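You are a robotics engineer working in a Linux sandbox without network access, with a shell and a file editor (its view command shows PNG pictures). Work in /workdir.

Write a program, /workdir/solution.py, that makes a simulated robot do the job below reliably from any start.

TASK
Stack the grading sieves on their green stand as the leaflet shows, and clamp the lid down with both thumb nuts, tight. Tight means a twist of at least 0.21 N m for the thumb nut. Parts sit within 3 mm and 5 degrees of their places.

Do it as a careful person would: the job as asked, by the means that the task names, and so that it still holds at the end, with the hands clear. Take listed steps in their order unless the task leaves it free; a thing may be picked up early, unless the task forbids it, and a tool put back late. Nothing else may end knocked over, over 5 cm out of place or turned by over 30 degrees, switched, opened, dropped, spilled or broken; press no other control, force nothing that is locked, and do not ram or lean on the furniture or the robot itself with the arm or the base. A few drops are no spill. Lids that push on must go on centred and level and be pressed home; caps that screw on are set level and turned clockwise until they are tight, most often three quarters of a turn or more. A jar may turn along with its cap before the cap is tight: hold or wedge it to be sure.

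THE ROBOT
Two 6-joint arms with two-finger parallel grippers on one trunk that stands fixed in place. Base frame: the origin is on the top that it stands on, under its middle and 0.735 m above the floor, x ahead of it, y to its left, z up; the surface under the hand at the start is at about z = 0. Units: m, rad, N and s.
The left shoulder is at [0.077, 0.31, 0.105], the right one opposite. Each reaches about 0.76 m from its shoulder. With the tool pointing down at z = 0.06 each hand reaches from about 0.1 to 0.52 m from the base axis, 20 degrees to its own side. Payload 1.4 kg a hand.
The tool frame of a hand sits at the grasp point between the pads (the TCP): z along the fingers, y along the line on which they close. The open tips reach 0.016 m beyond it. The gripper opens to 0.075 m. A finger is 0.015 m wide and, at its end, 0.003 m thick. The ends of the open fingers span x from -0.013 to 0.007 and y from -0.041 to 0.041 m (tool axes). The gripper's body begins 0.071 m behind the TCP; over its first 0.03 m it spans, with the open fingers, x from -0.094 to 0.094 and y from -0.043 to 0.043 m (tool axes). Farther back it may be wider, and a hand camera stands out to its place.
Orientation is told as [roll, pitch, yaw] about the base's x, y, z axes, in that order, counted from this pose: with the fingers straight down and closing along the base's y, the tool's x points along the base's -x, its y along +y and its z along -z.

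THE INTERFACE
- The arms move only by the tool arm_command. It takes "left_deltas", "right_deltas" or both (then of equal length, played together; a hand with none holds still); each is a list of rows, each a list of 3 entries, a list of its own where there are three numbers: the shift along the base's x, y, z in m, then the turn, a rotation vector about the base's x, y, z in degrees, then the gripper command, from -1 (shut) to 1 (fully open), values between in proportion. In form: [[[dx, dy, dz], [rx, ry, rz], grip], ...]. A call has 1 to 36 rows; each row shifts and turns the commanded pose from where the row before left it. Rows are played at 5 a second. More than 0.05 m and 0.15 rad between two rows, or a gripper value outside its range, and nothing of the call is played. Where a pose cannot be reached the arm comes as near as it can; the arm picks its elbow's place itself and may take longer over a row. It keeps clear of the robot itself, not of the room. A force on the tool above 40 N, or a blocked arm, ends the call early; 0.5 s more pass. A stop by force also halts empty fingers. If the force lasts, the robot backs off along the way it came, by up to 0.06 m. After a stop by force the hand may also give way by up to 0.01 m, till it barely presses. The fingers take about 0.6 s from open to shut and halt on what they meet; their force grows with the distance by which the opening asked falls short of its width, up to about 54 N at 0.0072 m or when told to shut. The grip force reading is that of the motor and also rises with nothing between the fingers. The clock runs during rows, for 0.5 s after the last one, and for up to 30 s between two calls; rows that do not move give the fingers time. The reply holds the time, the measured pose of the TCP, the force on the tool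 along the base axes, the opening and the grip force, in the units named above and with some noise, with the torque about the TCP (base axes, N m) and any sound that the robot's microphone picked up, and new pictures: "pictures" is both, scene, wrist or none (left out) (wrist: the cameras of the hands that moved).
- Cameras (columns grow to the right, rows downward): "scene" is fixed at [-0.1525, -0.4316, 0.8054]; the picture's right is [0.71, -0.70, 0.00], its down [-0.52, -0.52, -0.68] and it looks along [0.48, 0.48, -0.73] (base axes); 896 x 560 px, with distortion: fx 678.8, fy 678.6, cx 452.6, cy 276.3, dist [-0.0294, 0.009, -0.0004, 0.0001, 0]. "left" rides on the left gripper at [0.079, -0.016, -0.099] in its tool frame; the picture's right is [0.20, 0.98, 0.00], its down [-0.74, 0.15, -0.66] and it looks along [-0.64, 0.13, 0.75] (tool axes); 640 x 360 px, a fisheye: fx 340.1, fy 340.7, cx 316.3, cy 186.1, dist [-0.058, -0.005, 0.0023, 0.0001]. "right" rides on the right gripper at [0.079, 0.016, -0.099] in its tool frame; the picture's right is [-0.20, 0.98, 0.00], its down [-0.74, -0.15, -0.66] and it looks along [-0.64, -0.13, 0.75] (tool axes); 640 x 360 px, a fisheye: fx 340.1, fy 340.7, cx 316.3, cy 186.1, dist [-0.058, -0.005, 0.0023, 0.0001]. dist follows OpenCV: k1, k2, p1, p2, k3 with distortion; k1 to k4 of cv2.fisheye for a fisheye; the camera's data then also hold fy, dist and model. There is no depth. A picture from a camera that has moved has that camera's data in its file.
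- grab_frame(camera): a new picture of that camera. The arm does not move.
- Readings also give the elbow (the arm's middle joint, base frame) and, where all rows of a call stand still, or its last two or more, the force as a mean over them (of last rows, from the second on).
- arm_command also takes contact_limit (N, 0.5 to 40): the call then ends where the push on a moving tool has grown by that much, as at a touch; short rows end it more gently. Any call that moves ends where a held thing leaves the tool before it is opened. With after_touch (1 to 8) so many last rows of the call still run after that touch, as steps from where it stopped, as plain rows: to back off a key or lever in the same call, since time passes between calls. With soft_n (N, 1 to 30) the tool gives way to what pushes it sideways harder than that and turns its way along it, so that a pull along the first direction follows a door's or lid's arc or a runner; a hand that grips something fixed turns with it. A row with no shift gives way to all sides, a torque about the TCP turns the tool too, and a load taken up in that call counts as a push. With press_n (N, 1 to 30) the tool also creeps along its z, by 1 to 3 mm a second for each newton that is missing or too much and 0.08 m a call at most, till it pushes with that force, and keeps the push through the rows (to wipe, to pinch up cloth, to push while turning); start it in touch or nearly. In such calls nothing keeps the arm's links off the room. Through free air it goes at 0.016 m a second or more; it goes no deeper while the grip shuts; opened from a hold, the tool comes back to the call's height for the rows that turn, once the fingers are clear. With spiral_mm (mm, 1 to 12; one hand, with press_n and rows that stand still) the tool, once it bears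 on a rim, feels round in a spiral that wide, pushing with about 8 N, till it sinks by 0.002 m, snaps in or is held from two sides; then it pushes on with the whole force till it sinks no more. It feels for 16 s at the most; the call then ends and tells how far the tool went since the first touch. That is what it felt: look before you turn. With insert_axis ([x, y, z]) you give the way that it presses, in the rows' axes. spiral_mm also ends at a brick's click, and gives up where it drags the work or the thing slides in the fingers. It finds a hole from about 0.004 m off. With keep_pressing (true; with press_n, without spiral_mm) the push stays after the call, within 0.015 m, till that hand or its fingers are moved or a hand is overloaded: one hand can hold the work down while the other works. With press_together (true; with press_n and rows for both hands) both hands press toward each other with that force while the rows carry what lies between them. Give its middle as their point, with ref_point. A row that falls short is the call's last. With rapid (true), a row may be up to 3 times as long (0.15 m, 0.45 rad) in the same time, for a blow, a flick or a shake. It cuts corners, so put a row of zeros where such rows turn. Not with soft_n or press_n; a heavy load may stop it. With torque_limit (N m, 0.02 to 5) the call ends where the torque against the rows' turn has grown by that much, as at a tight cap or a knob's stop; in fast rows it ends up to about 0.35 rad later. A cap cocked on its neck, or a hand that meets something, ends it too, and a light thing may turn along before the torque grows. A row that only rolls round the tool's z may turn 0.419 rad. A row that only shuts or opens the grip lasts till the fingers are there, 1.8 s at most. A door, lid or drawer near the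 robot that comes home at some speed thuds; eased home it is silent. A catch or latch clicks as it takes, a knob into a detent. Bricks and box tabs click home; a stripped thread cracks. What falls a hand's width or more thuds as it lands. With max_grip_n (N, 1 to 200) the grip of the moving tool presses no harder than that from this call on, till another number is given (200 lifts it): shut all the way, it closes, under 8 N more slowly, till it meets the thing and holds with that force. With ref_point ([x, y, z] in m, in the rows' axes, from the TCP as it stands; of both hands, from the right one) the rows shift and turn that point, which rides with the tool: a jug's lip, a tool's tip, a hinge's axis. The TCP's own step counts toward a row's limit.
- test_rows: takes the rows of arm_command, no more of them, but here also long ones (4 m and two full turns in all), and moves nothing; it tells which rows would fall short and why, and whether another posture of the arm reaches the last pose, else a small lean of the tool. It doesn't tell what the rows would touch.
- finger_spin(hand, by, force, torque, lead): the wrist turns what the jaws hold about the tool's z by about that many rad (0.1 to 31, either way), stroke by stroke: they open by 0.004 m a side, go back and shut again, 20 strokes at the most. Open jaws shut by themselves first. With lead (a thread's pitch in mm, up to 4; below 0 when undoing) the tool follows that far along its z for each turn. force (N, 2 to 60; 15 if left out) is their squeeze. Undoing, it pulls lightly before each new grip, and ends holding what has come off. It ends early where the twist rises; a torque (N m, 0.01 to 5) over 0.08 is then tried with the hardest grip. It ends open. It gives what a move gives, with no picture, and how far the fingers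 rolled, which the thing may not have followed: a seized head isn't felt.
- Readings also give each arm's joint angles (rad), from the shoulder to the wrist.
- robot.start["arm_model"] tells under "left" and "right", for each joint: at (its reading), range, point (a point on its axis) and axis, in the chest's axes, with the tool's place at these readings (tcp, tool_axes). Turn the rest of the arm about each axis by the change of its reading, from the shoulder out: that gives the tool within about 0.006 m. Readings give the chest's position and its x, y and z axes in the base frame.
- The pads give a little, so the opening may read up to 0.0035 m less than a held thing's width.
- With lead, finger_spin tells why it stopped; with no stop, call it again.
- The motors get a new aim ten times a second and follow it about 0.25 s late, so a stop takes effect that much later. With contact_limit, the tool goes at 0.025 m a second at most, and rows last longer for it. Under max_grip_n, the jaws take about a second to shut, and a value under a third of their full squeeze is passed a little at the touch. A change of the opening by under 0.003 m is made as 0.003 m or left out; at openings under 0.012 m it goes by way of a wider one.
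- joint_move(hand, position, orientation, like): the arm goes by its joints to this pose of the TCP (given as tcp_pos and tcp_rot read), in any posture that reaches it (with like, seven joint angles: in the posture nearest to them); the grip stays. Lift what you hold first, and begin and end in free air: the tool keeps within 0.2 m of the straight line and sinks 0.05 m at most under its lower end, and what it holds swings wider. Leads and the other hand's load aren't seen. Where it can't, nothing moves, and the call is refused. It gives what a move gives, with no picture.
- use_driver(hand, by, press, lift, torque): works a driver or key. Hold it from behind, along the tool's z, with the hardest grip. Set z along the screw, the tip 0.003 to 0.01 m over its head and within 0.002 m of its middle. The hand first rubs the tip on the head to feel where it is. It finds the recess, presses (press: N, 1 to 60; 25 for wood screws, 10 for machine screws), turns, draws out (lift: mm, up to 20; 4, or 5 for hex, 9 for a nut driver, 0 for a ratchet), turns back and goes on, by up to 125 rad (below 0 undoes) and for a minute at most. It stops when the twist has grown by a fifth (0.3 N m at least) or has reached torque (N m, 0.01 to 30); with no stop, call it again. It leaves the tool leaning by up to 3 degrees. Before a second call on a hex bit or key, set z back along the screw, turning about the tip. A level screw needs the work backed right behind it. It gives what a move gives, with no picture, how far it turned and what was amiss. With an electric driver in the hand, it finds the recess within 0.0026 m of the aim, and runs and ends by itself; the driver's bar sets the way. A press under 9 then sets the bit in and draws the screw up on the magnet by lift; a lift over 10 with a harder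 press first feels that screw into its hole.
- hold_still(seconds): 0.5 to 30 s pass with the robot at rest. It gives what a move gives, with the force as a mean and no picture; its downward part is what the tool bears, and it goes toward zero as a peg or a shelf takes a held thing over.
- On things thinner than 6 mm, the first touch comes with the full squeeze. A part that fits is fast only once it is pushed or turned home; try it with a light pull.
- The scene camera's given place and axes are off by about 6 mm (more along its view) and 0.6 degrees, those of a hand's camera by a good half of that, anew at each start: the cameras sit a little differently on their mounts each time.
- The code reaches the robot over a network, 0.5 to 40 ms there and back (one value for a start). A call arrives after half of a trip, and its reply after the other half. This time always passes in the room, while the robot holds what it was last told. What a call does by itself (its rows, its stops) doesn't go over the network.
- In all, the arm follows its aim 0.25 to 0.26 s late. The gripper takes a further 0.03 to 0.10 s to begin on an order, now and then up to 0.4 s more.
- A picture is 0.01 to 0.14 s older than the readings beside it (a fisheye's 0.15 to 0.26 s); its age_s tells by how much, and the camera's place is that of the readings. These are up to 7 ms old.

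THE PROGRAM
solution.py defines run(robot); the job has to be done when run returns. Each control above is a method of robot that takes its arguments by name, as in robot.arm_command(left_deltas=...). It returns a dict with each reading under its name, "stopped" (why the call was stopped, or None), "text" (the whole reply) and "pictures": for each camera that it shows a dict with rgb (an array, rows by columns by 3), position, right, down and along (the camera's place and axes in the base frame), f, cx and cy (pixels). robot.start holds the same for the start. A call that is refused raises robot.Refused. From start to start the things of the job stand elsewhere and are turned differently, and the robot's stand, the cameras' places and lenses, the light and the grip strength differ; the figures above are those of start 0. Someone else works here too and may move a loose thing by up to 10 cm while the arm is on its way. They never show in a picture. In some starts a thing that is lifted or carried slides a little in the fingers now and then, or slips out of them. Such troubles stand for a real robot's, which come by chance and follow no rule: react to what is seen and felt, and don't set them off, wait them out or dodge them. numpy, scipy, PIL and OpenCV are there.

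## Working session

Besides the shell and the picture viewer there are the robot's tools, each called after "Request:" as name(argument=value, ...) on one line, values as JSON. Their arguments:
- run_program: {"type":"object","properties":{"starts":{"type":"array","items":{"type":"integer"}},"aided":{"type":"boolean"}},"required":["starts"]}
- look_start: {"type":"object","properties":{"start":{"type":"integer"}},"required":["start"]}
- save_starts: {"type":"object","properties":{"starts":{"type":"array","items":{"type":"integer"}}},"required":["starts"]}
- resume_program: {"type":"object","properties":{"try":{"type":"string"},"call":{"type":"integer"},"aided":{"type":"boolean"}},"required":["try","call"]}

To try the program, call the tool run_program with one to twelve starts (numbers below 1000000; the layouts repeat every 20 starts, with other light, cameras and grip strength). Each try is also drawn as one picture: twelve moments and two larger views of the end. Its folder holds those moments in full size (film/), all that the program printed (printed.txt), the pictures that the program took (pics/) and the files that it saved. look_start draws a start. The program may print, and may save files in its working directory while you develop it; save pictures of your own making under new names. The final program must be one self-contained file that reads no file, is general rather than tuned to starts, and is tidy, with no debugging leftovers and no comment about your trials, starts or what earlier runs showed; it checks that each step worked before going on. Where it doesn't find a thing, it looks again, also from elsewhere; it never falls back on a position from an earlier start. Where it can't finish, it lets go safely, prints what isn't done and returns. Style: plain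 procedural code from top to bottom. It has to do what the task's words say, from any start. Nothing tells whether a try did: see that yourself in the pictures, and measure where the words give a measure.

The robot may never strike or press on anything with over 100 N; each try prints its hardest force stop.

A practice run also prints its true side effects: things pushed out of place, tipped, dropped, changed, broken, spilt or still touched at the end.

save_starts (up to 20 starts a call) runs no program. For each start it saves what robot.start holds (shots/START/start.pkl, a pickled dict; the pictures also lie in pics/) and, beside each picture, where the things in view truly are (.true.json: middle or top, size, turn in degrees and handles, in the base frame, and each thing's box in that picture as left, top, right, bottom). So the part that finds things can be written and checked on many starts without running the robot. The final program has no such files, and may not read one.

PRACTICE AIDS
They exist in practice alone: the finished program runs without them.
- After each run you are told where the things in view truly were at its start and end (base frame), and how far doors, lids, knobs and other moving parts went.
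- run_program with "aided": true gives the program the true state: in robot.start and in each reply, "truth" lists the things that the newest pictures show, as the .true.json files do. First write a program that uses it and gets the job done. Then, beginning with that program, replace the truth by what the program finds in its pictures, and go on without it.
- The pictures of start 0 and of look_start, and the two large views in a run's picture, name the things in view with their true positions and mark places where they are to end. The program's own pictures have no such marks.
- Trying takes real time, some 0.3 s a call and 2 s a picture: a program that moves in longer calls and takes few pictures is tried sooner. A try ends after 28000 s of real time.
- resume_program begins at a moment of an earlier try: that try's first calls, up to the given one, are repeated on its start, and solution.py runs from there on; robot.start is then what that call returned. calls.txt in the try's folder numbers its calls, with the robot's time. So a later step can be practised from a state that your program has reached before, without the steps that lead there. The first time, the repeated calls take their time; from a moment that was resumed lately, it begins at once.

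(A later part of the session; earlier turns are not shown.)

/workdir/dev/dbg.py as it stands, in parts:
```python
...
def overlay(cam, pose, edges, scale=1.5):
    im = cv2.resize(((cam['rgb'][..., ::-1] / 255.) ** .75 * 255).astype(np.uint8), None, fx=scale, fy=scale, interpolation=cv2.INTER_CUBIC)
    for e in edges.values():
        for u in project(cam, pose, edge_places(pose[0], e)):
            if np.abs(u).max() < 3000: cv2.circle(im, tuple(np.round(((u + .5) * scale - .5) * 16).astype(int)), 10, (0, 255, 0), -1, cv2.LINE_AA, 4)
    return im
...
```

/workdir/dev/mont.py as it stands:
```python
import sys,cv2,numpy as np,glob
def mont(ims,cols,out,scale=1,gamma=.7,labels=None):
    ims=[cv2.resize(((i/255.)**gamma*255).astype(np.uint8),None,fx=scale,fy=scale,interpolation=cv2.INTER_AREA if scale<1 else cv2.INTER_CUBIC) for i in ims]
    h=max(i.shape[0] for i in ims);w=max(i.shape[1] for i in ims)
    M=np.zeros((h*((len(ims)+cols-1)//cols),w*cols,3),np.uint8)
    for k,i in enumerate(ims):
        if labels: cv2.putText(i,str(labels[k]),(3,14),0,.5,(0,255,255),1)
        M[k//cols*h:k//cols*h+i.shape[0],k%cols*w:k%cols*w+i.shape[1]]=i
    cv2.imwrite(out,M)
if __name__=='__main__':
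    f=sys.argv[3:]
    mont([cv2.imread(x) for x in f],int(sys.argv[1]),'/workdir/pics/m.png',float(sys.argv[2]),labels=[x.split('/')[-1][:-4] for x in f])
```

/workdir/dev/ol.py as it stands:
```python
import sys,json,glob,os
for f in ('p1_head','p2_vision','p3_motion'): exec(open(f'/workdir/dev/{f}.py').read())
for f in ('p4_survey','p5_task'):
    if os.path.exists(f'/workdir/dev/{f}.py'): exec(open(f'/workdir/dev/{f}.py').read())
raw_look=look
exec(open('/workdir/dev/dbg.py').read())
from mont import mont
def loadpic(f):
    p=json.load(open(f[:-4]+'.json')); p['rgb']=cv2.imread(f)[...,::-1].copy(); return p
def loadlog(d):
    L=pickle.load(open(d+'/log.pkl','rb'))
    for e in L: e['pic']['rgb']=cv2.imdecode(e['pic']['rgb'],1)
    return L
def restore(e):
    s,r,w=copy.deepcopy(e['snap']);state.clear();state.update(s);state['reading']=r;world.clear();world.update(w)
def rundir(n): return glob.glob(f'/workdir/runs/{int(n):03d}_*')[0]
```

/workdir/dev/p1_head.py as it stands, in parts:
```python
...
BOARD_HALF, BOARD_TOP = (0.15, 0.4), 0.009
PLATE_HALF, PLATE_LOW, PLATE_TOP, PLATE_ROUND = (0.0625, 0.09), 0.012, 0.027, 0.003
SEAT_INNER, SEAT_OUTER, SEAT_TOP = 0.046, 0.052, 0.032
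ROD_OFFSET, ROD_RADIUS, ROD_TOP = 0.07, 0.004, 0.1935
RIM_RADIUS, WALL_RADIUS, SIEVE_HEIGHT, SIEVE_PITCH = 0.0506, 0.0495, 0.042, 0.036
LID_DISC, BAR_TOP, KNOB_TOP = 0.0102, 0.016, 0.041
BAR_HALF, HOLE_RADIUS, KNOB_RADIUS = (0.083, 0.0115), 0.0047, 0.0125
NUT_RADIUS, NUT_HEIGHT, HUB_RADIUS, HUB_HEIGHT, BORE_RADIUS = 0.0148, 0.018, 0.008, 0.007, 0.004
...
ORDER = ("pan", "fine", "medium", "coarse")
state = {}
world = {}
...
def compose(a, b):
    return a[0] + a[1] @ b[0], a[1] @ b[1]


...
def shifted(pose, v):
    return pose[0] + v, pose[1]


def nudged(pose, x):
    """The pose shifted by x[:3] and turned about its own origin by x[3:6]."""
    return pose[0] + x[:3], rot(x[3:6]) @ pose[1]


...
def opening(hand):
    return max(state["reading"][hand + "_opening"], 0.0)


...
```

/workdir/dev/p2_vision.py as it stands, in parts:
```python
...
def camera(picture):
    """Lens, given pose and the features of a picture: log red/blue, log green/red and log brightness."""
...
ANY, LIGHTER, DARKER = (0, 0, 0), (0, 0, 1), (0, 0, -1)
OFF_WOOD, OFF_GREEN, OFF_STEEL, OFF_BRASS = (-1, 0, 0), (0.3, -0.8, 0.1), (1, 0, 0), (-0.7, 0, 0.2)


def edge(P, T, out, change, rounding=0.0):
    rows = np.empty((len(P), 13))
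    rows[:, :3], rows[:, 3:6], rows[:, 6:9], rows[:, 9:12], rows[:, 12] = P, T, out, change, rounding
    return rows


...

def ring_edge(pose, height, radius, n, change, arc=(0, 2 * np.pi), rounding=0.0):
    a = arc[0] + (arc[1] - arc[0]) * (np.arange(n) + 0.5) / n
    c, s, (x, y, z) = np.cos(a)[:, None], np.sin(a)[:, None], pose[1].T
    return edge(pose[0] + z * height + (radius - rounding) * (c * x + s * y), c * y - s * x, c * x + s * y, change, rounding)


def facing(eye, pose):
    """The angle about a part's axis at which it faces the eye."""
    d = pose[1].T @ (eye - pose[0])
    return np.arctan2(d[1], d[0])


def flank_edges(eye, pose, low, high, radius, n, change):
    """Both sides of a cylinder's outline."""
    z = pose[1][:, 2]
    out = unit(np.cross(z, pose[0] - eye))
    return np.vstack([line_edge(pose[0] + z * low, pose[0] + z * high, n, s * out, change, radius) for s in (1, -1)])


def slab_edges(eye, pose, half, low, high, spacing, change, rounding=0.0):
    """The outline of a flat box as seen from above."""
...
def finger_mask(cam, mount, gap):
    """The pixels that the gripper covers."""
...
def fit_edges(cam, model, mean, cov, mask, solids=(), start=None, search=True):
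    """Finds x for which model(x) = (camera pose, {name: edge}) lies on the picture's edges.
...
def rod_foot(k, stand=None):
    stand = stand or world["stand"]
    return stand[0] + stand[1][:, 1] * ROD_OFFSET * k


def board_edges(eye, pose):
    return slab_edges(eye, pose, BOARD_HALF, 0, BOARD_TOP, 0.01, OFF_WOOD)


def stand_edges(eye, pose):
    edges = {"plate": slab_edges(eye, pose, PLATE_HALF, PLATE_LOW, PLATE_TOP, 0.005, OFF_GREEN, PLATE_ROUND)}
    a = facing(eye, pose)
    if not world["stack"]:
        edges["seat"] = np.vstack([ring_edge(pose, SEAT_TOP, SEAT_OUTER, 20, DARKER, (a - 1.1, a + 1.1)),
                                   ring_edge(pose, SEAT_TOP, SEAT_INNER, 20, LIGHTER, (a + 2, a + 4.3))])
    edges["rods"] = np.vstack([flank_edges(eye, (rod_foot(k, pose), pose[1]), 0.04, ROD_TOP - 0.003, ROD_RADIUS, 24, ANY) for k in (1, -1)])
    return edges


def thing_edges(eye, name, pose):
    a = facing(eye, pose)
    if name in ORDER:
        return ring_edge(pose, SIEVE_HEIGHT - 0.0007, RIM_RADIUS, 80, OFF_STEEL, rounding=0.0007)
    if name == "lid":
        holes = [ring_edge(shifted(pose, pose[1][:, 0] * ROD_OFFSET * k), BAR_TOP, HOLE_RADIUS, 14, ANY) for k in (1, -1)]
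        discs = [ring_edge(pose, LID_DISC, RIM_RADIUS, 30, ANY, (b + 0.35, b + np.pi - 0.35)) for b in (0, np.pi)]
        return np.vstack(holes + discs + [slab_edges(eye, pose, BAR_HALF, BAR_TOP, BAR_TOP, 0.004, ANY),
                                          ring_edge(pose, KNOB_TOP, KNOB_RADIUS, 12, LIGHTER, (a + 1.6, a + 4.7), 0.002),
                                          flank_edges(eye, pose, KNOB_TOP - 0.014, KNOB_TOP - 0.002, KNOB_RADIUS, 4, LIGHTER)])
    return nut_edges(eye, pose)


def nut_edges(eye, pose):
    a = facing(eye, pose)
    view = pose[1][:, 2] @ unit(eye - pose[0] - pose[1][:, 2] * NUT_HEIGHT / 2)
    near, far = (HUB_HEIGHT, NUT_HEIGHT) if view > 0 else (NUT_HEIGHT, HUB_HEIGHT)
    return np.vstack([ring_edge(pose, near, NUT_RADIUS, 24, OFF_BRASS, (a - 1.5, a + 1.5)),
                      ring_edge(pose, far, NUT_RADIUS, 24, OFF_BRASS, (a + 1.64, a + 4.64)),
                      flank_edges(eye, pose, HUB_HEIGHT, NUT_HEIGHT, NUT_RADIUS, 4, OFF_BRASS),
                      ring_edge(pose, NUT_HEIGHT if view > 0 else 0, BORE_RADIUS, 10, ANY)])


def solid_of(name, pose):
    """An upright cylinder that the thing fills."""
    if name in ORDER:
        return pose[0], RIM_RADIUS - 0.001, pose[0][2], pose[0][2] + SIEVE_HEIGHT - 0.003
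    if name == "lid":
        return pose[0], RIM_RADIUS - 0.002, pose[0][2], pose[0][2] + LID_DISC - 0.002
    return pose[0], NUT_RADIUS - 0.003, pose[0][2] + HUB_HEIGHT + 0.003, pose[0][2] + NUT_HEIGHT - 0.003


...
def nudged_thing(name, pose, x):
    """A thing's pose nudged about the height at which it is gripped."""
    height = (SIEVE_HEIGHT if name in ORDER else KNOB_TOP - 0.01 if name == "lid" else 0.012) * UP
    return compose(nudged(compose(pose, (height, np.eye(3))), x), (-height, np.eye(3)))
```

View /workdir/pics/m.png

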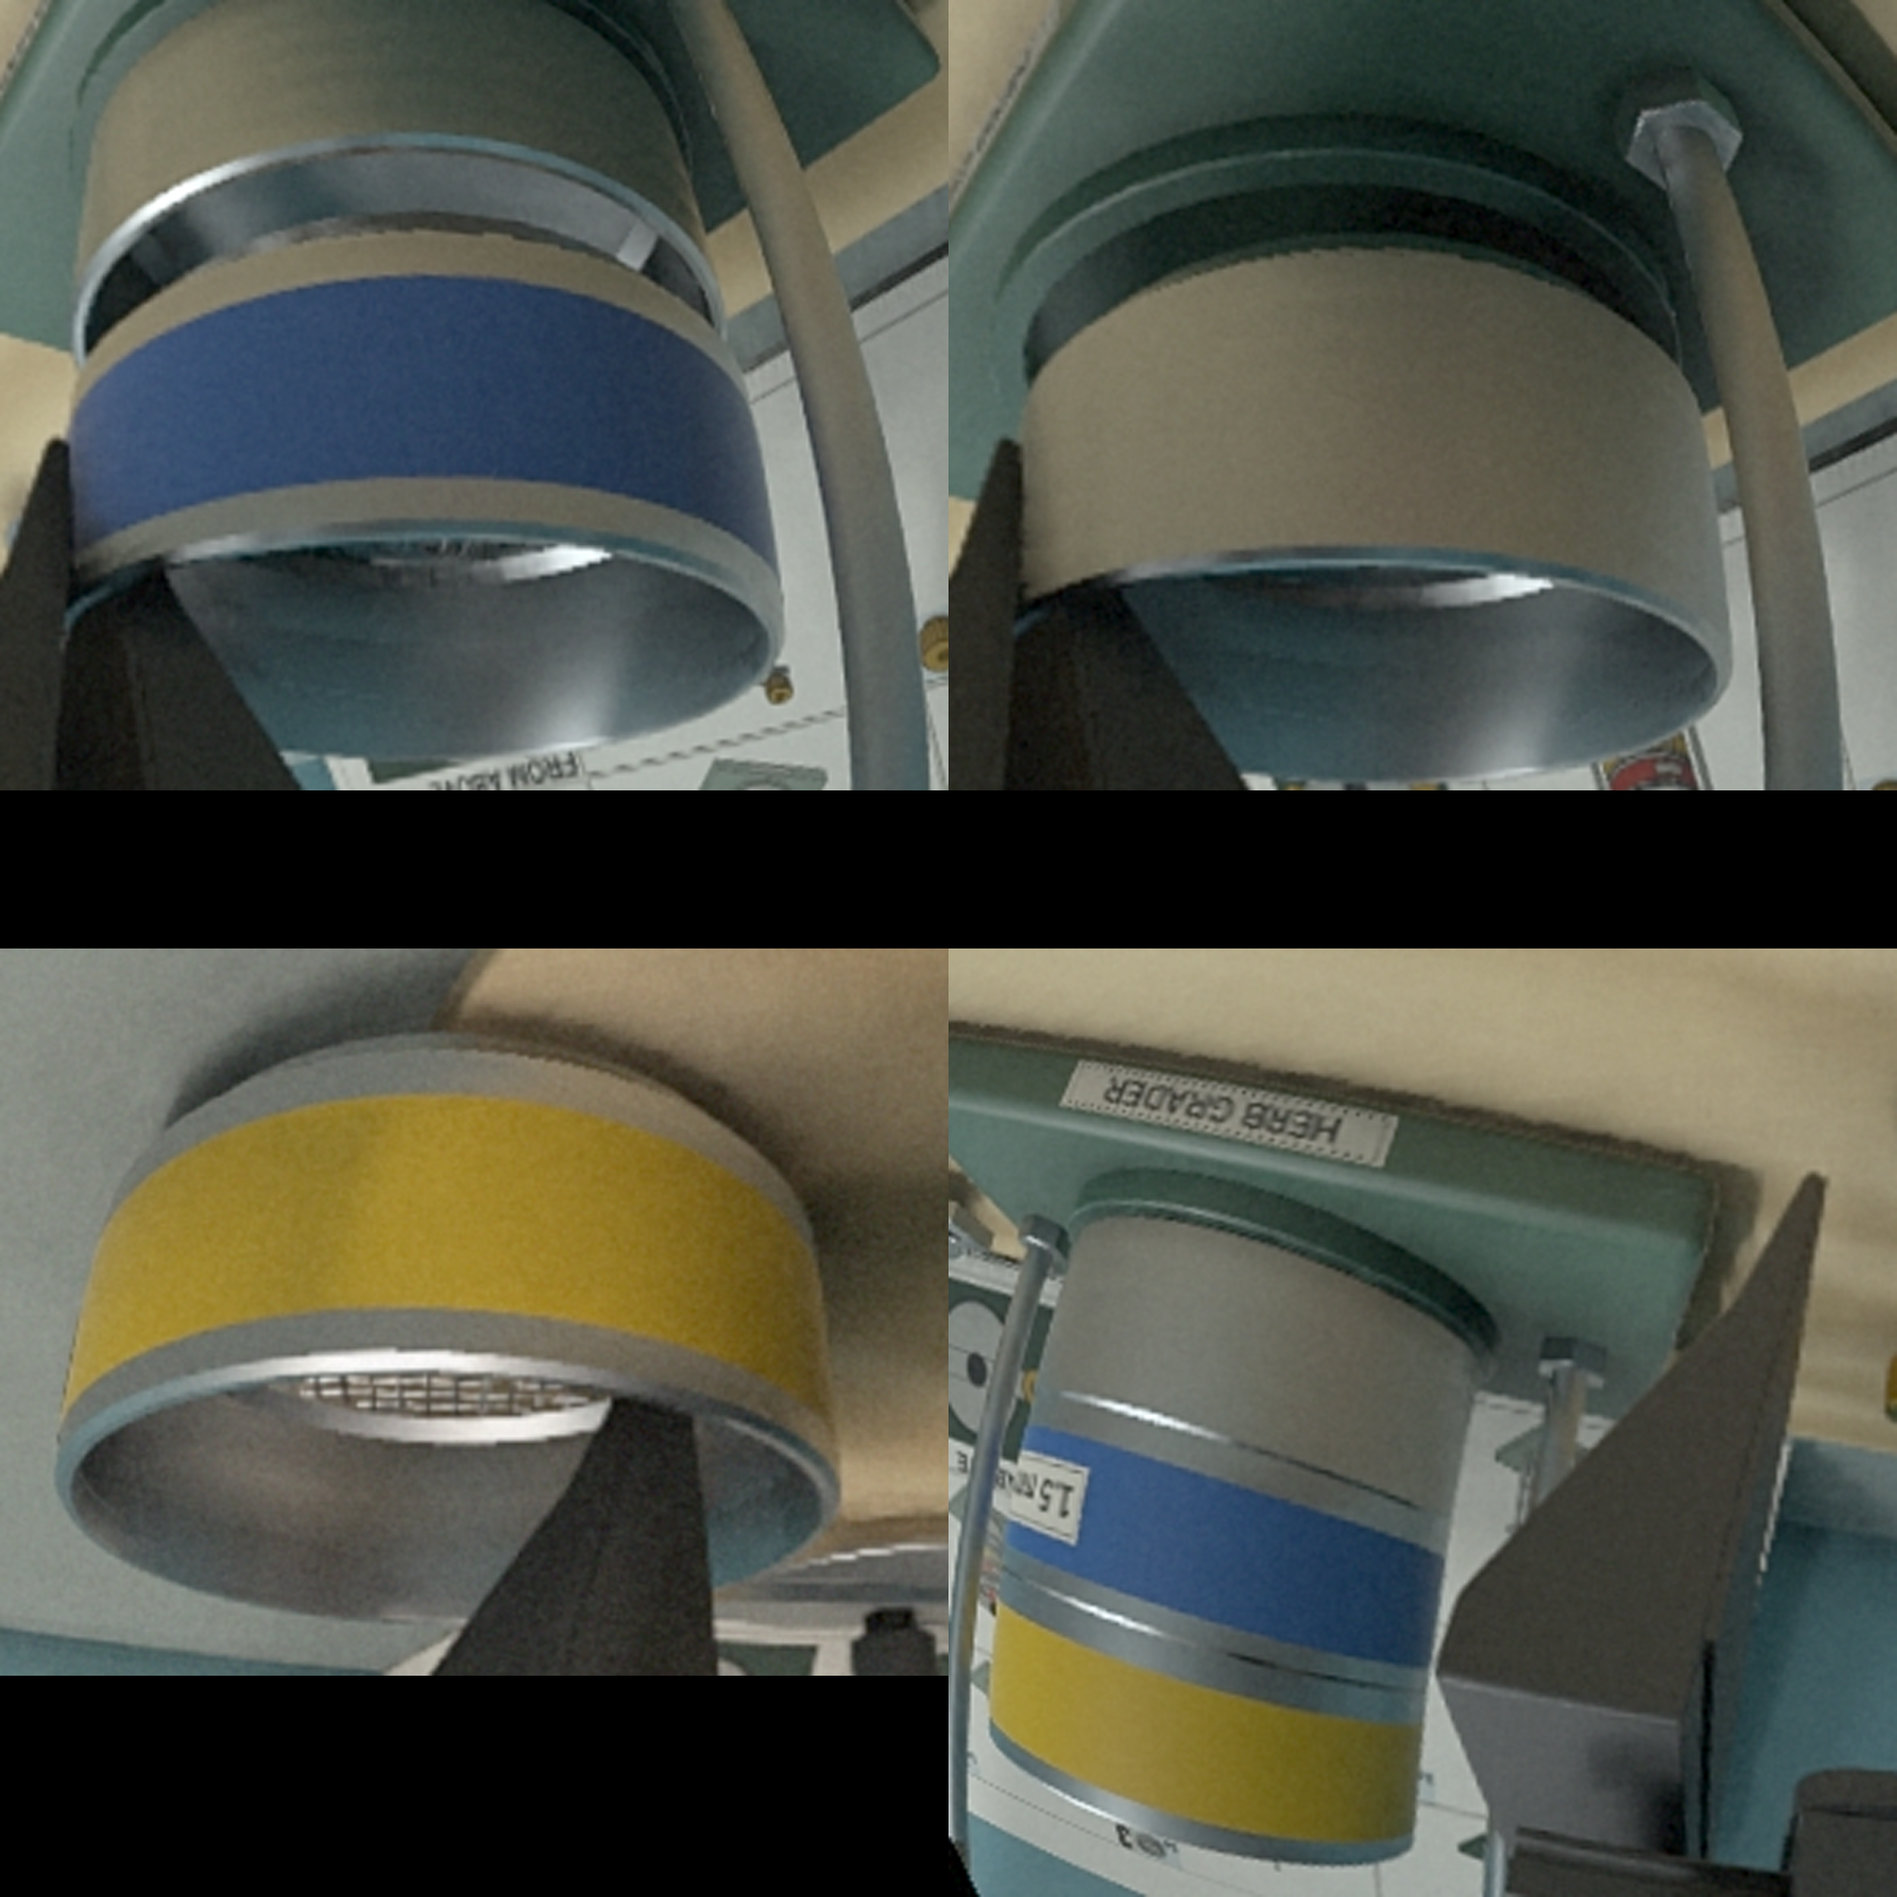

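```bash
cd /workdir/dev; python3 - <<'E'
s=open('p1_head.py').read()
s=s.replace("""RIM_RADIUS, WALL_RADIUS, SIEVE_HEIGHT, SIEVE_PITCH = 0.0506, 0.0495, 0.042, 0.036
""","""RIM_RADIUS, WALL_RADIUS, SIEVE_HEIGHT, SIEVE_PITCH = 0.0506, 0.049, 0.042, 0.034
SHOULDER, BAND_LOW, BAND_HIGH, BEAD_LOW, BEAD, MOUTH_RADIUS = 0.008, 0.014, 0.036, 0.0403, 0.001, 0.048
""")
open('p1_head.py','w').write(s)
s=open('p2_vision.py').read()
s=s.replace("""(1, 0, 0), (-0.7, 0, 0.2)
""","""(1, 0, 0), (-0.7, 0, 0.2)
OFF_BAND = {"fine": (0.7, -0.3, 0), "medium": (-0.6, 0, 0), "coarse": (-0.3, 0.6, 0)}
""")
s=s.replace("""def ring_edge(pose, height, radius, n, change, arc=(0, 2 * np.pi), rounding=0.0):
    a = arc[0] + (arc[1] - arc[0]) * (np.arange(n) + 0.5) / n
    c, s, (x, y, z) = np.cos(a)[:, None], np.sin(a)[:, None], pose[1].T
    return edge(pose[0] + z * height + (radius - rounding) * (c * x + s * y), c * y - s * x, c * x + s * y, change, rounding)
""","""def ring_edge(pose, height, radius, n, change, arc=(0, np.pi), rounding=0.0, out=(1, 0)):
    \"\"\"An arc, given by its middle and half its angle; out is the outward direction's radial and upward part.\"\"\"
    a = arc[0] + arc[1] * ((2 * np.arange(n) + 1) / n - 1)
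    c, s, (x, y, z) = np.cos(a)[:, None], np.sin(a)[:, None], pose[1].T
    radial = c * x + s * y
    return edge(pose[0] + z * height + (radius - rounding * out[0]) * radial, c * y - s * x, out[0] * radial + out[1] * z, change, rounding)


def in_sight(eye, pose, radius):
    \"\"\"The arcs of a cylinder that face the eye and that face away from it.\"\"\"
    d = pose[1].T @ (eye - pose[0])
    a, half = np.arctan2(d[1], d[0]), np.arccos(min(radius / (np.hypot(d[0], d[1]) + 1e-9), 0.9))
    return (a, half - 0.12), (a + np.pi, np.pi - half)
""")
s=s.replace('''def facing(eye, pose):
    """The angle about a part's axis at which it faces the eye."""
    d = pose[1].T @ (eye - pose[0])
    return np.arctan2(d[1], d[0])


''','')
a=s.index('def stand_edges'); b=s.index('def solid_of')
s=s[:a]+'''def stand_edges(eye, pose):
    edges = {"plate": slab_edges(eye, pose, PLATE_HALF, PLATE_LOW, PLATE_TOP, 0.005, OFF_GREEN, PLATE_ROUND)}
    near, far = in_sight(eye, pose, SEAT_OUTER)
    edges["seat"] = np.vstack([ring_edge(pose, SEAT_TOP, SEAT_OUTER, 20, DARKER, near),
                               ring_edge(pose, SEAT_TOP, SEAT_INNER, 20, LIGHTER, (far[0], 1.1))])
    edges["rods"] = np.vstack([flank_edges(eye, (rod_foot(k, pose), pose[1]), 0.04, ROD_TOP - 0.003, ROD_RADIUS, 24, ANY) for k in (1, -1)])
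    return edges


def sieve_edges(eye, name, pose):
    near, far = in_sight(eye, pose, RIM_RADIUS)
    band = OFF_BAND.get(name, ANY)
    edges = [flank_edges(eye, pose, BAND_LOW, BAND_HIGH, RIM_RADIUS, 6, band)]
    if name in OFF_BAND:
        edges += [ring_edge(pose, z, RIM_RADIUS, 24, band, near, out=(0, s)) for z, s in ((BAND_LOW, -1), (BAND_HIGH, 1))]
    if name not in world["stack"][1:]:
        edges.append(ring_edge(pose, SHOULDER, RIM_RADIUS, 12 if name in OFF_BAND else 24, ANY, near))
    if name not in world["stack"][:-1]:
        edges += [ring_edge(pose, SIEVE_HEIGHT - BEAD, RIM_RADIUS, 44, ANY, far, BEAD),
                  ring_edge(pose, BEAD_LOW, RIM_RADIUS, 20, OFF_STEEL, near),
                  ring_edge(pose, SIEVE_HEIGHT - BEAD, MOUTH_RADIUS, 20, ANY, near, BEAD, (-1, 0))]
    return np.vstack(edges)


def lid_edges(eye, pose):
    far = in_sight(eye, pose, KNOB_RADIUS)[1]
    holes = [ring_edge(shifted(pose, pose[1][:, 0] * ROD_OFFSET * k), BAR_TOP, HOLE_RADIUS, 14, ANY) for k in (1, -1)]
    discs = [ring_edge(pose, LID_DISC, RIM_RADIUS, 30, ANY, (k * np.pi / 2, 1.2)) for k in (1, -1)]
    return np.vstack(holes + discs + [slab_edges(eye, pose, BAR_HALF, BAR_TOP, BAR_TOP, 0.004, ANY),
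                                      ring_edge(pose, KNOB_TOP - 0.002, KNOB_RADIUS, 12, LIGHTER, far, 0.002),
                                      flank_edges(eye, pose, KNOB_TOP - 0.014, KNOB_TOP - 0.002, KNOB_RADIUS, 4, LIGHTER)])


def nut_edges(eye, pose):
    near, far = in_sight(eye, pose, NUT_RADIUS)
    from_above = pose[1][:, 2] @ (eye - pose[0]) > NUT_HEIGHT / 2
    low, high = (HUB_HEIGHT, NUT_HEIGHT) if from_above else (NUT_HEIGHT, HUB_HEIGHT)
    return np.vstack([ring_edge(pose, low, NUT_RADIUS, 24, OFF_BRASS, near), ring_edge(pose, high, NUT_RADIUS, 24, OFF_BRASS, far),
                      flank_edges(eye, pose, HUB_HEIGHT, NUT_HEIGHT, NUT_RADIUS, 4, OFF_BRASS),
                      ring_edge(pose, NUT_HEIGHT if from_above else 0, BORE_RADIUS, 10, ANY)])


def thing_edges(eye, name, pose):
    return sieve_edges(eye, name, pose) if name in ORDER else lid_edges(eye, pose) if name == "lid" else nut_edges(eye, pose)


'''+s[b:]
s=s.replace("""        return pose[0], RIM_RADIUS - 0.001, pose[0][2], pose[0][2] + SIEVE_HEIGHT - 0.003""","""        return pose[0], RIM_RADIUS - 0.003, pose[0][2] + SHOULDER, pose[0][2] + SIEVE_HEIGHT - 0.004""")
open('p2_vision.py','w').write(s)
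E
cat > bundle.py <<'E'
exec(open('/workdir/dev/ol.py').read())
G=globals()
def getp(n):
    if '[' in n: return G[n[:-3]][int(n[-2])]
    return G[n]
def setp(n,v):
    if '[' in n:
        t=list(G[n[:-3]]); t[int(n[-2])]=v; G[n[:-3]]=tuple(t)
    else: G[n]=v
def bundle(entries,names,prep,rounds=3,sd=.001,draw=None):
    """prep(e) restores world and returns free dict"""
    n=len(names); S={}
    for r in range(rounds):
        p0=np.array([getp(k) for k in names]); AA=np.zeros((n,n)); bb=np.zeros(n); ims=[]; tot={}
        for i,e in enumerate(entries):
            free=prep(e); hand=e['hand']; cam=camera(e['pic']); mount=state['mount'][hand]
            things=dict(world['things']); things.update({k:e['poses'][k] for k in free})
            known=[k for k in things if k in free or k in world['sure']]
            m=6+6*len(free)
            def model(x):
                for k,v in zip(names,p0+(x[m:] if len(x)>m else 0)): setp(k,v)
                eye=compose(nudged(e['tool'],x),mount); poses={k:things[k] for k in known}
                for j,k in enumerate(free): poses[k]=nudged_thing(k,poses[k],x[6+6*j:12+6*j])
                return eye,{'board':board_edges(eye[0],world['board']),**stand_edges(eye[0],world['stand']),**{k:thing_edges(eye[0],k,p) for k,p in poses.items()}}
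            sp=np.r_[[.003]*3,[.015]*3,*[np.maximum(s,1e-5) for s in free.values()]]
            mask=finger_mask(cam,mount,opening(hand)); solids=[solid_of(k,p) for k,p in things.items()]
            if i not in S: S[i]=fit_edges(cam,model,np.zeros(m),np.diag(sp**2),mask,solids)['x']
            f=fit_edges(cam,model,np.zeros(m+n),np.diag(np.r_[sp,[3e-4]*n]**2),mask,solids,start=np.r_[S[i],np.zeros(n)],search=False)
            S[i]=f['x'][:m]; A,b=f['A'],f['b']+f['A']@f['x']
            share=sum(a*c for a,c in f['seen'].values())/max(1,sum(a for a,c in f['seen'].values()))
            if r==rounds-1:
                print(i,hand[0],round(share,2),' '.join(f'{k}:{a}/{c:.2f}' for k,(a,c) in f['seen'].items() if a),*[(k,np.round(nudged_thing(k,things[k],f['x'][6+6*j:12+6*j])[0]*1e3,1)) for j,k in enumerate(free)])
                if draw: cv2.imwrite(f'/workdir/pics/b{i:02d}.jpg',overlay(cam,*model(np.r_[S[i],np.zeros(n)]),2))
            if share<.55: continue
            g=A[m:,:m]@np.linalg.inv(A[:m,:m]+np.diag(1/sp**2))
            AA+=A[m:,m:]-g@A[:m,m:]; bb+=b[m:]-g@b[:m]
        C=np.linalg.inv(AA+np.eye(n)/sd**2); d=C@bb
        for k,v in zip(names,p0+d): setp(k,v)
        print('round',r,{k:round(float(v)*1e3,2) for k,v in zip(names,p0+d)})
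    print('sd',np.round(np.sqrt(np.diag(C))*1e3,2))
E
cat > t10.py <<'E'
exec(open('/workdir/dev/bundle.py').read())
L=loadlog(rundir(7))
FIN={'pan':(.392,.096),'fine':(.393,.096),'medium':(.393,.096),'coarse':(.393,.097)}
START={'pan':(.281,-.074),'fine':(.303,.426),'medium':(.337,-.286),'coarse':(.281,.266)}
def prep(e):
    restore(e); free={}
    for k in ORDER:
        if k in world['stack']: world['things'][k]=(np.r_[FIN[k],.027+.034*ORDER.index(k)],np.eye(3))
        elif k in world['things']: world['things'][k]=(np.r_[START[k],.009],np.eye(3))
        if k in world['things']: world['sure'].add(k)
    h=state['held'][e['hand']]
    if h: free[h[0]]=[.003,.003,.003,.04,.04,0]
    return free
bundle(L,['PLATE_HALF[0]','PLATE_HALF[1]','PLATE_LOW','PLATE_TOP','PLATE_ROUND','SEAT_INNER','SEAT_OUTER','SEAT_TOP','ROD_OFFSET','ROD_RADIUS','RIM_RADIUS','SIEVE_HEIGHT','SHOULDER','BAND_LOW','BAND_HIGH','BEAD_LOW','BEAD','MOUTH_RADIUS'],prep,4,draw=True)
E
time python3 t10.py
```

```text
round 0 {'PLATE_HALF[0]': 62.28, 'PLATE_HALF[1]': 89.43, 'PLATE_LOW': 12.53, 'PLATE_TOP': 26.15, 'PLATE_ROUND': 2.58, 'SEAT_INNER': 46.78, 'SEAT_OUTER': 52.54, 'SEAT_TOP': 32.62, 'ROD_OFFSET': 70.09, 'ROD_RADIUS': 3.81, 'RIM_RADIUS': 50.33, 'SIEVE_HEIGHT': 42.06, 'SHOULDER': 7.8, 'BAND_LOW': 13.98, 'BAND_HIGH': 36.5, 'BEAD_LOW': 40.78, 'BEAD': 1.24, 'MOUTH_RADIUS': 47.58}
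round 1 {'PLATE_HALF[0]': 62.08, 'PLATE_HALF[1]': 89.29, 'PLATE_LOW': 12.86, 'PLATE_TOP': 25.83, 'PLATE_ROUND': 1.93, 'SEAT_INNER': 47.35, 'SEAT_OUTER': 52.9, 'SEAT_TOP': 33.02, 'ROD_OFFSET': 70.11, 'ROD_RADIUS': 3.8, 'RIM_RADIUS': 50.38, 'SIEVE_HEIGHT': 42.22, 'SHOULDER': 7.87, 'BAND_LOW': 14.12, 'BAND_HIGH': 36.69, 'BEAD_LOW': 40.99, 'BEAD': 1.76, 'MOUTH_RADIUS': 47.27}
round 2 {'PLATE_HALF[0]': 61.77, 'PLATE_HALF[1]': 89.14, 'PLATE_LOW': 13.03, 'PLATE_TOP': 25.71, 'PLATE_ROUND': 1.3, 'SEAT_INNER': 47.34, 'SEAT_OUTER': 53.12, 'SEAT_TOP': 33.26, 'ROD_OFFSET': 70.12, 'ROD_RADIUS': 3.8, 'RIM_RADIUS': 50.44, 'SIEVE_HEIGHT': 42.38, 'SHOULDER': 7.93, 'BAND_LOW': 14.2, 'BAND_HIGH': 36.77, 'BEAD_LOW': 41.06, 'BEAD': 2.29, 'MOUTH_RADIUS': 47.07}
0 r 0.85 board:101/0.94 plate:83/1.00 seat:19/1.00 rods:14/1.00 pan:101/0.81 fine:124/0.75 medium:156/0.85 coarse:156/0.79
1 l 0.89 board:124/0.99 plate:89/0.89 seat:31/0.94 rods:46/0.93 pan:120/0.91 fine:53/0.74 medium:120/0.80 coarse:77/0.88
2 l 0.91 board:58/0.88 plate:35/0.97 rods:15/1.00 pan:92/0.95 medium:108/0.86
3 l 0.84 board:45/0.82 plate:19/1.00 pan:103/0.80 medium:112/0.85
4 l 0.9 board:42/0.95 plate:32/1.00 rods:1/1.00 medium:25/0.84 pan:81/0.84 ('pan', array([278.9, -71.1,  53.6]))
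5 l 0.83 board:64/0.86 plate:46/0.72 seat:24/0.92 rods:26/0.92 medium:1/0.00 pan:87/0.84 ('pan', array([286.6,  93.5,  57.2]))
6 l 0.86 board:56/0.96 plate:49/0.61 seat:20/1.00 rods:36/1.00 medium:119/0.86 pan:87/0.84 ('pan', array([382.7, 100.5,  59.4]))
7 l 0.89 board:58/0.97 plate:53/0.94 seat:20/0.90 rods:30/1.00 medium:125/0.86 pan:87/0.82 ('pan', array([392.3,  99.9,  39.4]))
8 l 0.88 board:59/0.97 plate:59/0.93 seat:20/0.60 rods:26/0.96 medium:109/0.85 pan:87/0.86 ('pan', array([389.3,  97.3,  26.7]))
9 l 0.91 board:67/0.91 plate:45/0.91 seat:20/0.95 rods:34/1.00 medium:82/0.91 pan:113/0.88
10 l 0.79 board:56/0.91 plate:37/0.46 seat:7/0.43 rods:22/0.95 fine:97/0.81 coarse:21/0.95 pan:35/0.71
11 l 0.9 board:44/0.73 plate:15/0.73 fine:130/0.94 coarse:64/0.97
12 l 0.84 board:43/0.93 plate:37/0.54 seat:6/0.50 rods:10/1.00 coarse:34/0.88 pan:10/1.00 fine:117/0.88 ('fine', array([300.5, 426.7,  53.5]))
13 l 0.86 board:49/0.98 plate:33/0.79 seat:18/0.78 rods:49/0.92 medium:44/0.84 pan:76/0.80 fine:118/0.86 ('fine', array([286.4,  97.2,  98. ]))
14 l 0.85 board:57/0.93 plate:38/0.92 seat:5/1.00 rods:41/0.93 medium:156/0.76 pan:71/0.93 fine:117/0.84 ('fine', array([388.5,  98.6,  89.5]))
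15 l 0.88 board:58/0.95 plate:39/0.90 seat:7/0.71 rods:39/0.97 medium:156/0.83 pan:74/0.85 fine:117/0.90 ('fine', array([393.4,  95.5,  73.6]))
16 l 0.85 board:58/0.97 plate:44/0.91 seat:15/0.87 rods:38/1.00 medium:147/0.80 pan:76/0.66 fine:117/0.90 ('fine', array([392.3,  96.1,  61.3]))
17 l 0.84 board:62/0.94 plate:34/0.85 seat:1/1.00 rods:38/0.95 medium:113/0.81 pan:6/0.50 fine:138/0.81
18 r 0.85 board:107/0.93 plate:65/0.95 seat:20/0.65 rods:31/0.97 medium:105/0.89 coarse:156/0.72 pan:30/0.80 fine:74/0.84
19 r 0.81 board:96/0.92 plate:53/1.00 seat:10/0.90 medium:130/0.89 coarse:156/0.57 pan:18/0.94 fine:33/0.85
20 r 0.83 board:103/0.93 plate:89/1.00 seat:20/0.60 rods:55/0.95 coarse:156/0.70 pan:36/0.83 fine:144/0.76 medium:113/0.86 ('medium', array([ 332.3, -282.7,   52.4]))
21 r 0.9 board:56/0.98 plate:47/0.94 seat:16/1.00 rods:54/0.93 coarse:107/0.85 pan:25/0.80 fine:65/0.82 medium:113/0.93 ('medium', array([277.6,  96.9, 129.1]))
22 r 0.41 board:64/0.45 plate:28/0.04 rods:31/0.32 coarse:156/0.24 pan:3/0.33 fine:80/0.17 medium:113/0.92 ('medium', array([388. ,  96. , 116.1]))
23 r 0.9 board:65/0.97 plate:28/0.68 rods:35/0.91 coarse:156/0.90 pan:3/0.67 fine:81/0.86 medium:113/0.93 ('medium', array([393.9,  94.8, 105.9]))
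24 r 0.9 board:66/0.97 plate:30/0.67 rods:36/1.00 coarse:156/0.88 pan:2/0.50 fine:82/0.90 medium:113/0.93 ('medium', array([392.8,  96.1,  96.8]))
25 r 0.86 board:67/0.91 plate:10/0.90 rods:36/0.86 coarse:141/0.84 pan:1/0.00 fine:1/1.00 medium:114/0.88
26 l 0.89 board:72/0.96 plate:90/0.81 seat:20/0.95 rods:66/0.94 coarse:112/0.90 pan:36/0.94 fine:60/0.92 medium:144/0.82
27 l 0.89 board:63/0.86 plate:73/0.75 seat:20/1.00 rods:30/0.97 coarse:138/0.90 pan:36/1.00 fine:54/0.93 medium:69/0.93
28 l 0.89 board:47/0.94 plate:95/0.83 seat:20/0.95 rods:74/0.93 pan:36/0.97 fine:60/0.92 medium:144/0.83 coarse:112/0.93 ('coarse', array([279.6, 264.1,  57. ]))
29 l 0.9 board:78/1.00 plate:60/0.93 seat:20/0.85 rods:50/0.84 pan:31/0.97 fine:34/0.65 coarse:118/0.91 ('coarse', array([281.9, 100.1, 167.7]))
30 l 0.84 board:80/0.91 plate:18/0.83 rods:62/0.90 pan:2/1.00 fine:14/0.07 medium:98/0.78 coarse:118/0.91 ('coarse', array([385. ,  94.1, 166.2]))
31 l 0.83 board:81/0.90 plate:20/0.75 rods:67/0.82 pan:5/0.40 fine:20/0.35 medium:101/0.83 coarse:118/0.88 ('coarse', array([392.6,  97.5, 146.4]))
32 l 0.79 board:82/0.88 plate:26/0.85 rods:68/0.76 pan:12/0.67 fine:35/0.60 medium:105/0.64 coarse:118/0.93 ('coarse', array([393.3,  96.9, 130.1]))
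33 l 0.84 board:77/0.91 plate:6/0.50 rods:70/0.84 fine:11/0.09 medium:23/0.70 coarse:139/0.89
round 3 {'PLATE_HALF[0]': 61.36, 'PLATE_HALF[1]': 88.94, 'PLATE_LOW': 13.08, 'PLATE_TOP': 25.64, 'PLATE_ROUND': 0.66, 'SEAT_INNER': 47.22, 'SEAT_OUTER': 53.38, 'SEAT_TOP': 33.37, 'ROD_OFFSET': 70.1, 'ROD_RADIUS': 3.81, 'RIM_RADIUS': 50.46, 'SIEVE_HEIGHT': 42.41, 'SHOULDER': 7.92, 'BAND_LOW': 14.21, 'BAND_HIGH': 36.78, 'BEAD_LOW': 41.06, 'BEAD': 2.46, 'MOUTH_RADIUS': 46.99}
sd [0.12 0.1  0.22 0.2  0.49 0.46 0.14 0.17 0.05 0.02 0.03 0.09 0.09 0.08 0.08 0.08 0.12 0.06]
real	0m15.659s
user	0m20.899s
sys	0m0.147s
```

```bash
cd /workdir/dev; sed -i "s/^bundle(L.*/PLATE_ROUND=.002; BEAD=.0018; MOUTH_RADIUS=.0472; SEAT_TOP=.033; SEAT_OUTER=.053; SEAT_INNER=.0473\nbundle(L,['PLATE_HALF[0]','PLATE_HALF[1]','PLATE_LOW','PLATE_TOP','SEAT_INNER','SEAT_OUTER','SEAT_TOP','ROD_OFFSET','ROD_RADIUS','RIM_RADIUS','SIEVE_HEIGHT','SHOULDER','BAND_LOW','BAND_HIGH','BEAD_LOW','MOUTH_RADIUS'],prep,6,draw=True)/" t10.py; python3 t10.py | grep -E "^(round|sd)"; python3 mont.py 2 0.7 ../pics/b{07,10,14,31}.jpg
```

```text
round 0 {'PLATE_HALF[0]': 62.26, 'PLATE_HALF[1]': 89.38, 'PLATE_LOW': 12.64, 'PLATE_TOP': 26.05, 'SEAT_INNER': 47.48, 'SEAT_OUTER': 53.08, 'SEAT_TOP': 33.0, 'ROD_OFFSET': 70.14, 'ROD_RADIUS': 3.81, 'RIM_RADIUS': 50.41, 'SIEVE_HEIGHT': 42.05, 'SHOULDER': 7.83, 'BAND_LOW': 14.02, 'BAND_HIGH': 36.53, 'BEAD_LOW': 40.81, 'MOUTH_RADIUS': 47.15}
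round 1 {'PLATE_HALF[0]': 61.98, 'PLATE_HALF[1]': 89.19, 'PLATE_LOW': 12.72, 'PLATE_TOP': 26.0, 'SEAT_INNER': 47.53, 'SEAT_OUTER': 53.17, 'SEAT_TOP': 33.13, 'ROD_OFFSET': 70.13, 'ROD_RADIUS': 3.8, 'RIM_RADIUS': 50.4, 'SIEVE_HEIGHT': 42.12, 'SHOULDER': 7.84, 'BAND_LOW': 14.09, 'BAND_HIGH': 36.67, 'BEAD_LOW': 40.96, 'MOUTH_RADIUS': 47.12}
round 2 {'PLATE_HALF[0]': 61.54, 'PLATE_HALF[1]': 88.99, 'PLATE_LOW': 12.51, 'PLATE_TOP': 26.2, 'SEAT_INNER': 47.5, 'SEAT_OUTER': 53.39, 'SEAT_TOP': 33.2, 'ROD_OFFSET': 70.11, 'ROD_RADIUS': 3.8, 'RIM_RADIUS': 50.42, 'SIEVE_HEIGHT': 42.11, 'SHOULDER': 7.82, 'BAND_LOW': 14.1, 'BAND_HIGH': 36.68, 'BEAD_LOW': 40.98, 'MOUTH_RADIUS': 47.12}
round 3 {'PLATE_HALF[0]': 61.21, 'PLATE_HALF[1]': 88.84, 'PLATE_LOW': 12.34, 'PLATE_TOP': 26.36, 'SEAT_INNER': 47.34, 'SEAT_OUTER': 53.62, 'SEAT_TOP': 33.33, 'ROD_OFFSET': 70.1, 'ROD_RADIUS': 3.81, 'RIM_RADIUS': 50.43, 'SIEVE_HEIGHT': 42.1, 'SHOULDER': 7.81, 'BAND_LOW': 14.09, 'BAND_HIGH': 36.68, 'BEAD_LOW': 40.97, 'MOUTH_RADIUS': 47.12}
round 4 {'PLATE_HALF[0]': 61.1, 'PLATE_HALF[1]': 88.78, 'PLATE_LOW': 12.3, 'PLATE_TOP': 26.44, 'SEAT_INNER': 47.25, 'SEAT_OUTER': 53.71, 'SEAT_TOP': 33.4, 'ROD_OFFSET': 70.11, 'ROD_RADIUS': 3.81, 'RIM_RADIUS': 50.43, 'SIEVE_HEIGHT': 42.1, 'SHOULDER': 7.81, 'BAND_LOW': 14.1, 'BAND_HIGH': 36.68, 'BEAD_LOW': 40.98, 'MOUTH_RADIUS': 47.12}
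round 5 {'PLATE_HALF[0]': 61.07, 'PLATE_HALF[1]': 88.77, 'PLATE_LOW': 12.29, 'PLATE_TOP': 26.46, 'SEAT_INNER': 47.19, 'SEAT_OUTER': 53.74, 'SEAT_TOP': 33.44, 'ROD_OFFSET': 70.12, 'ROD_RADIUS': 3.81, 'RIM_RADIUS': 50.43, 'SIEVE_HEIGHT': 42.1, 'SHOULDER': 7.82, 'BAND_LOW': 14.11, 'BAND_HIGH': 36.69, 'BEAD_LOW': 40.99, 'MOUTH_RADIUS': 47.12}
sd [0.09 0.08 0.14 0.11 0.46 0.14 0.17 0.05 0.02 0.03 0.08 0.09 0.08 0.08 0.08 0.05]
```

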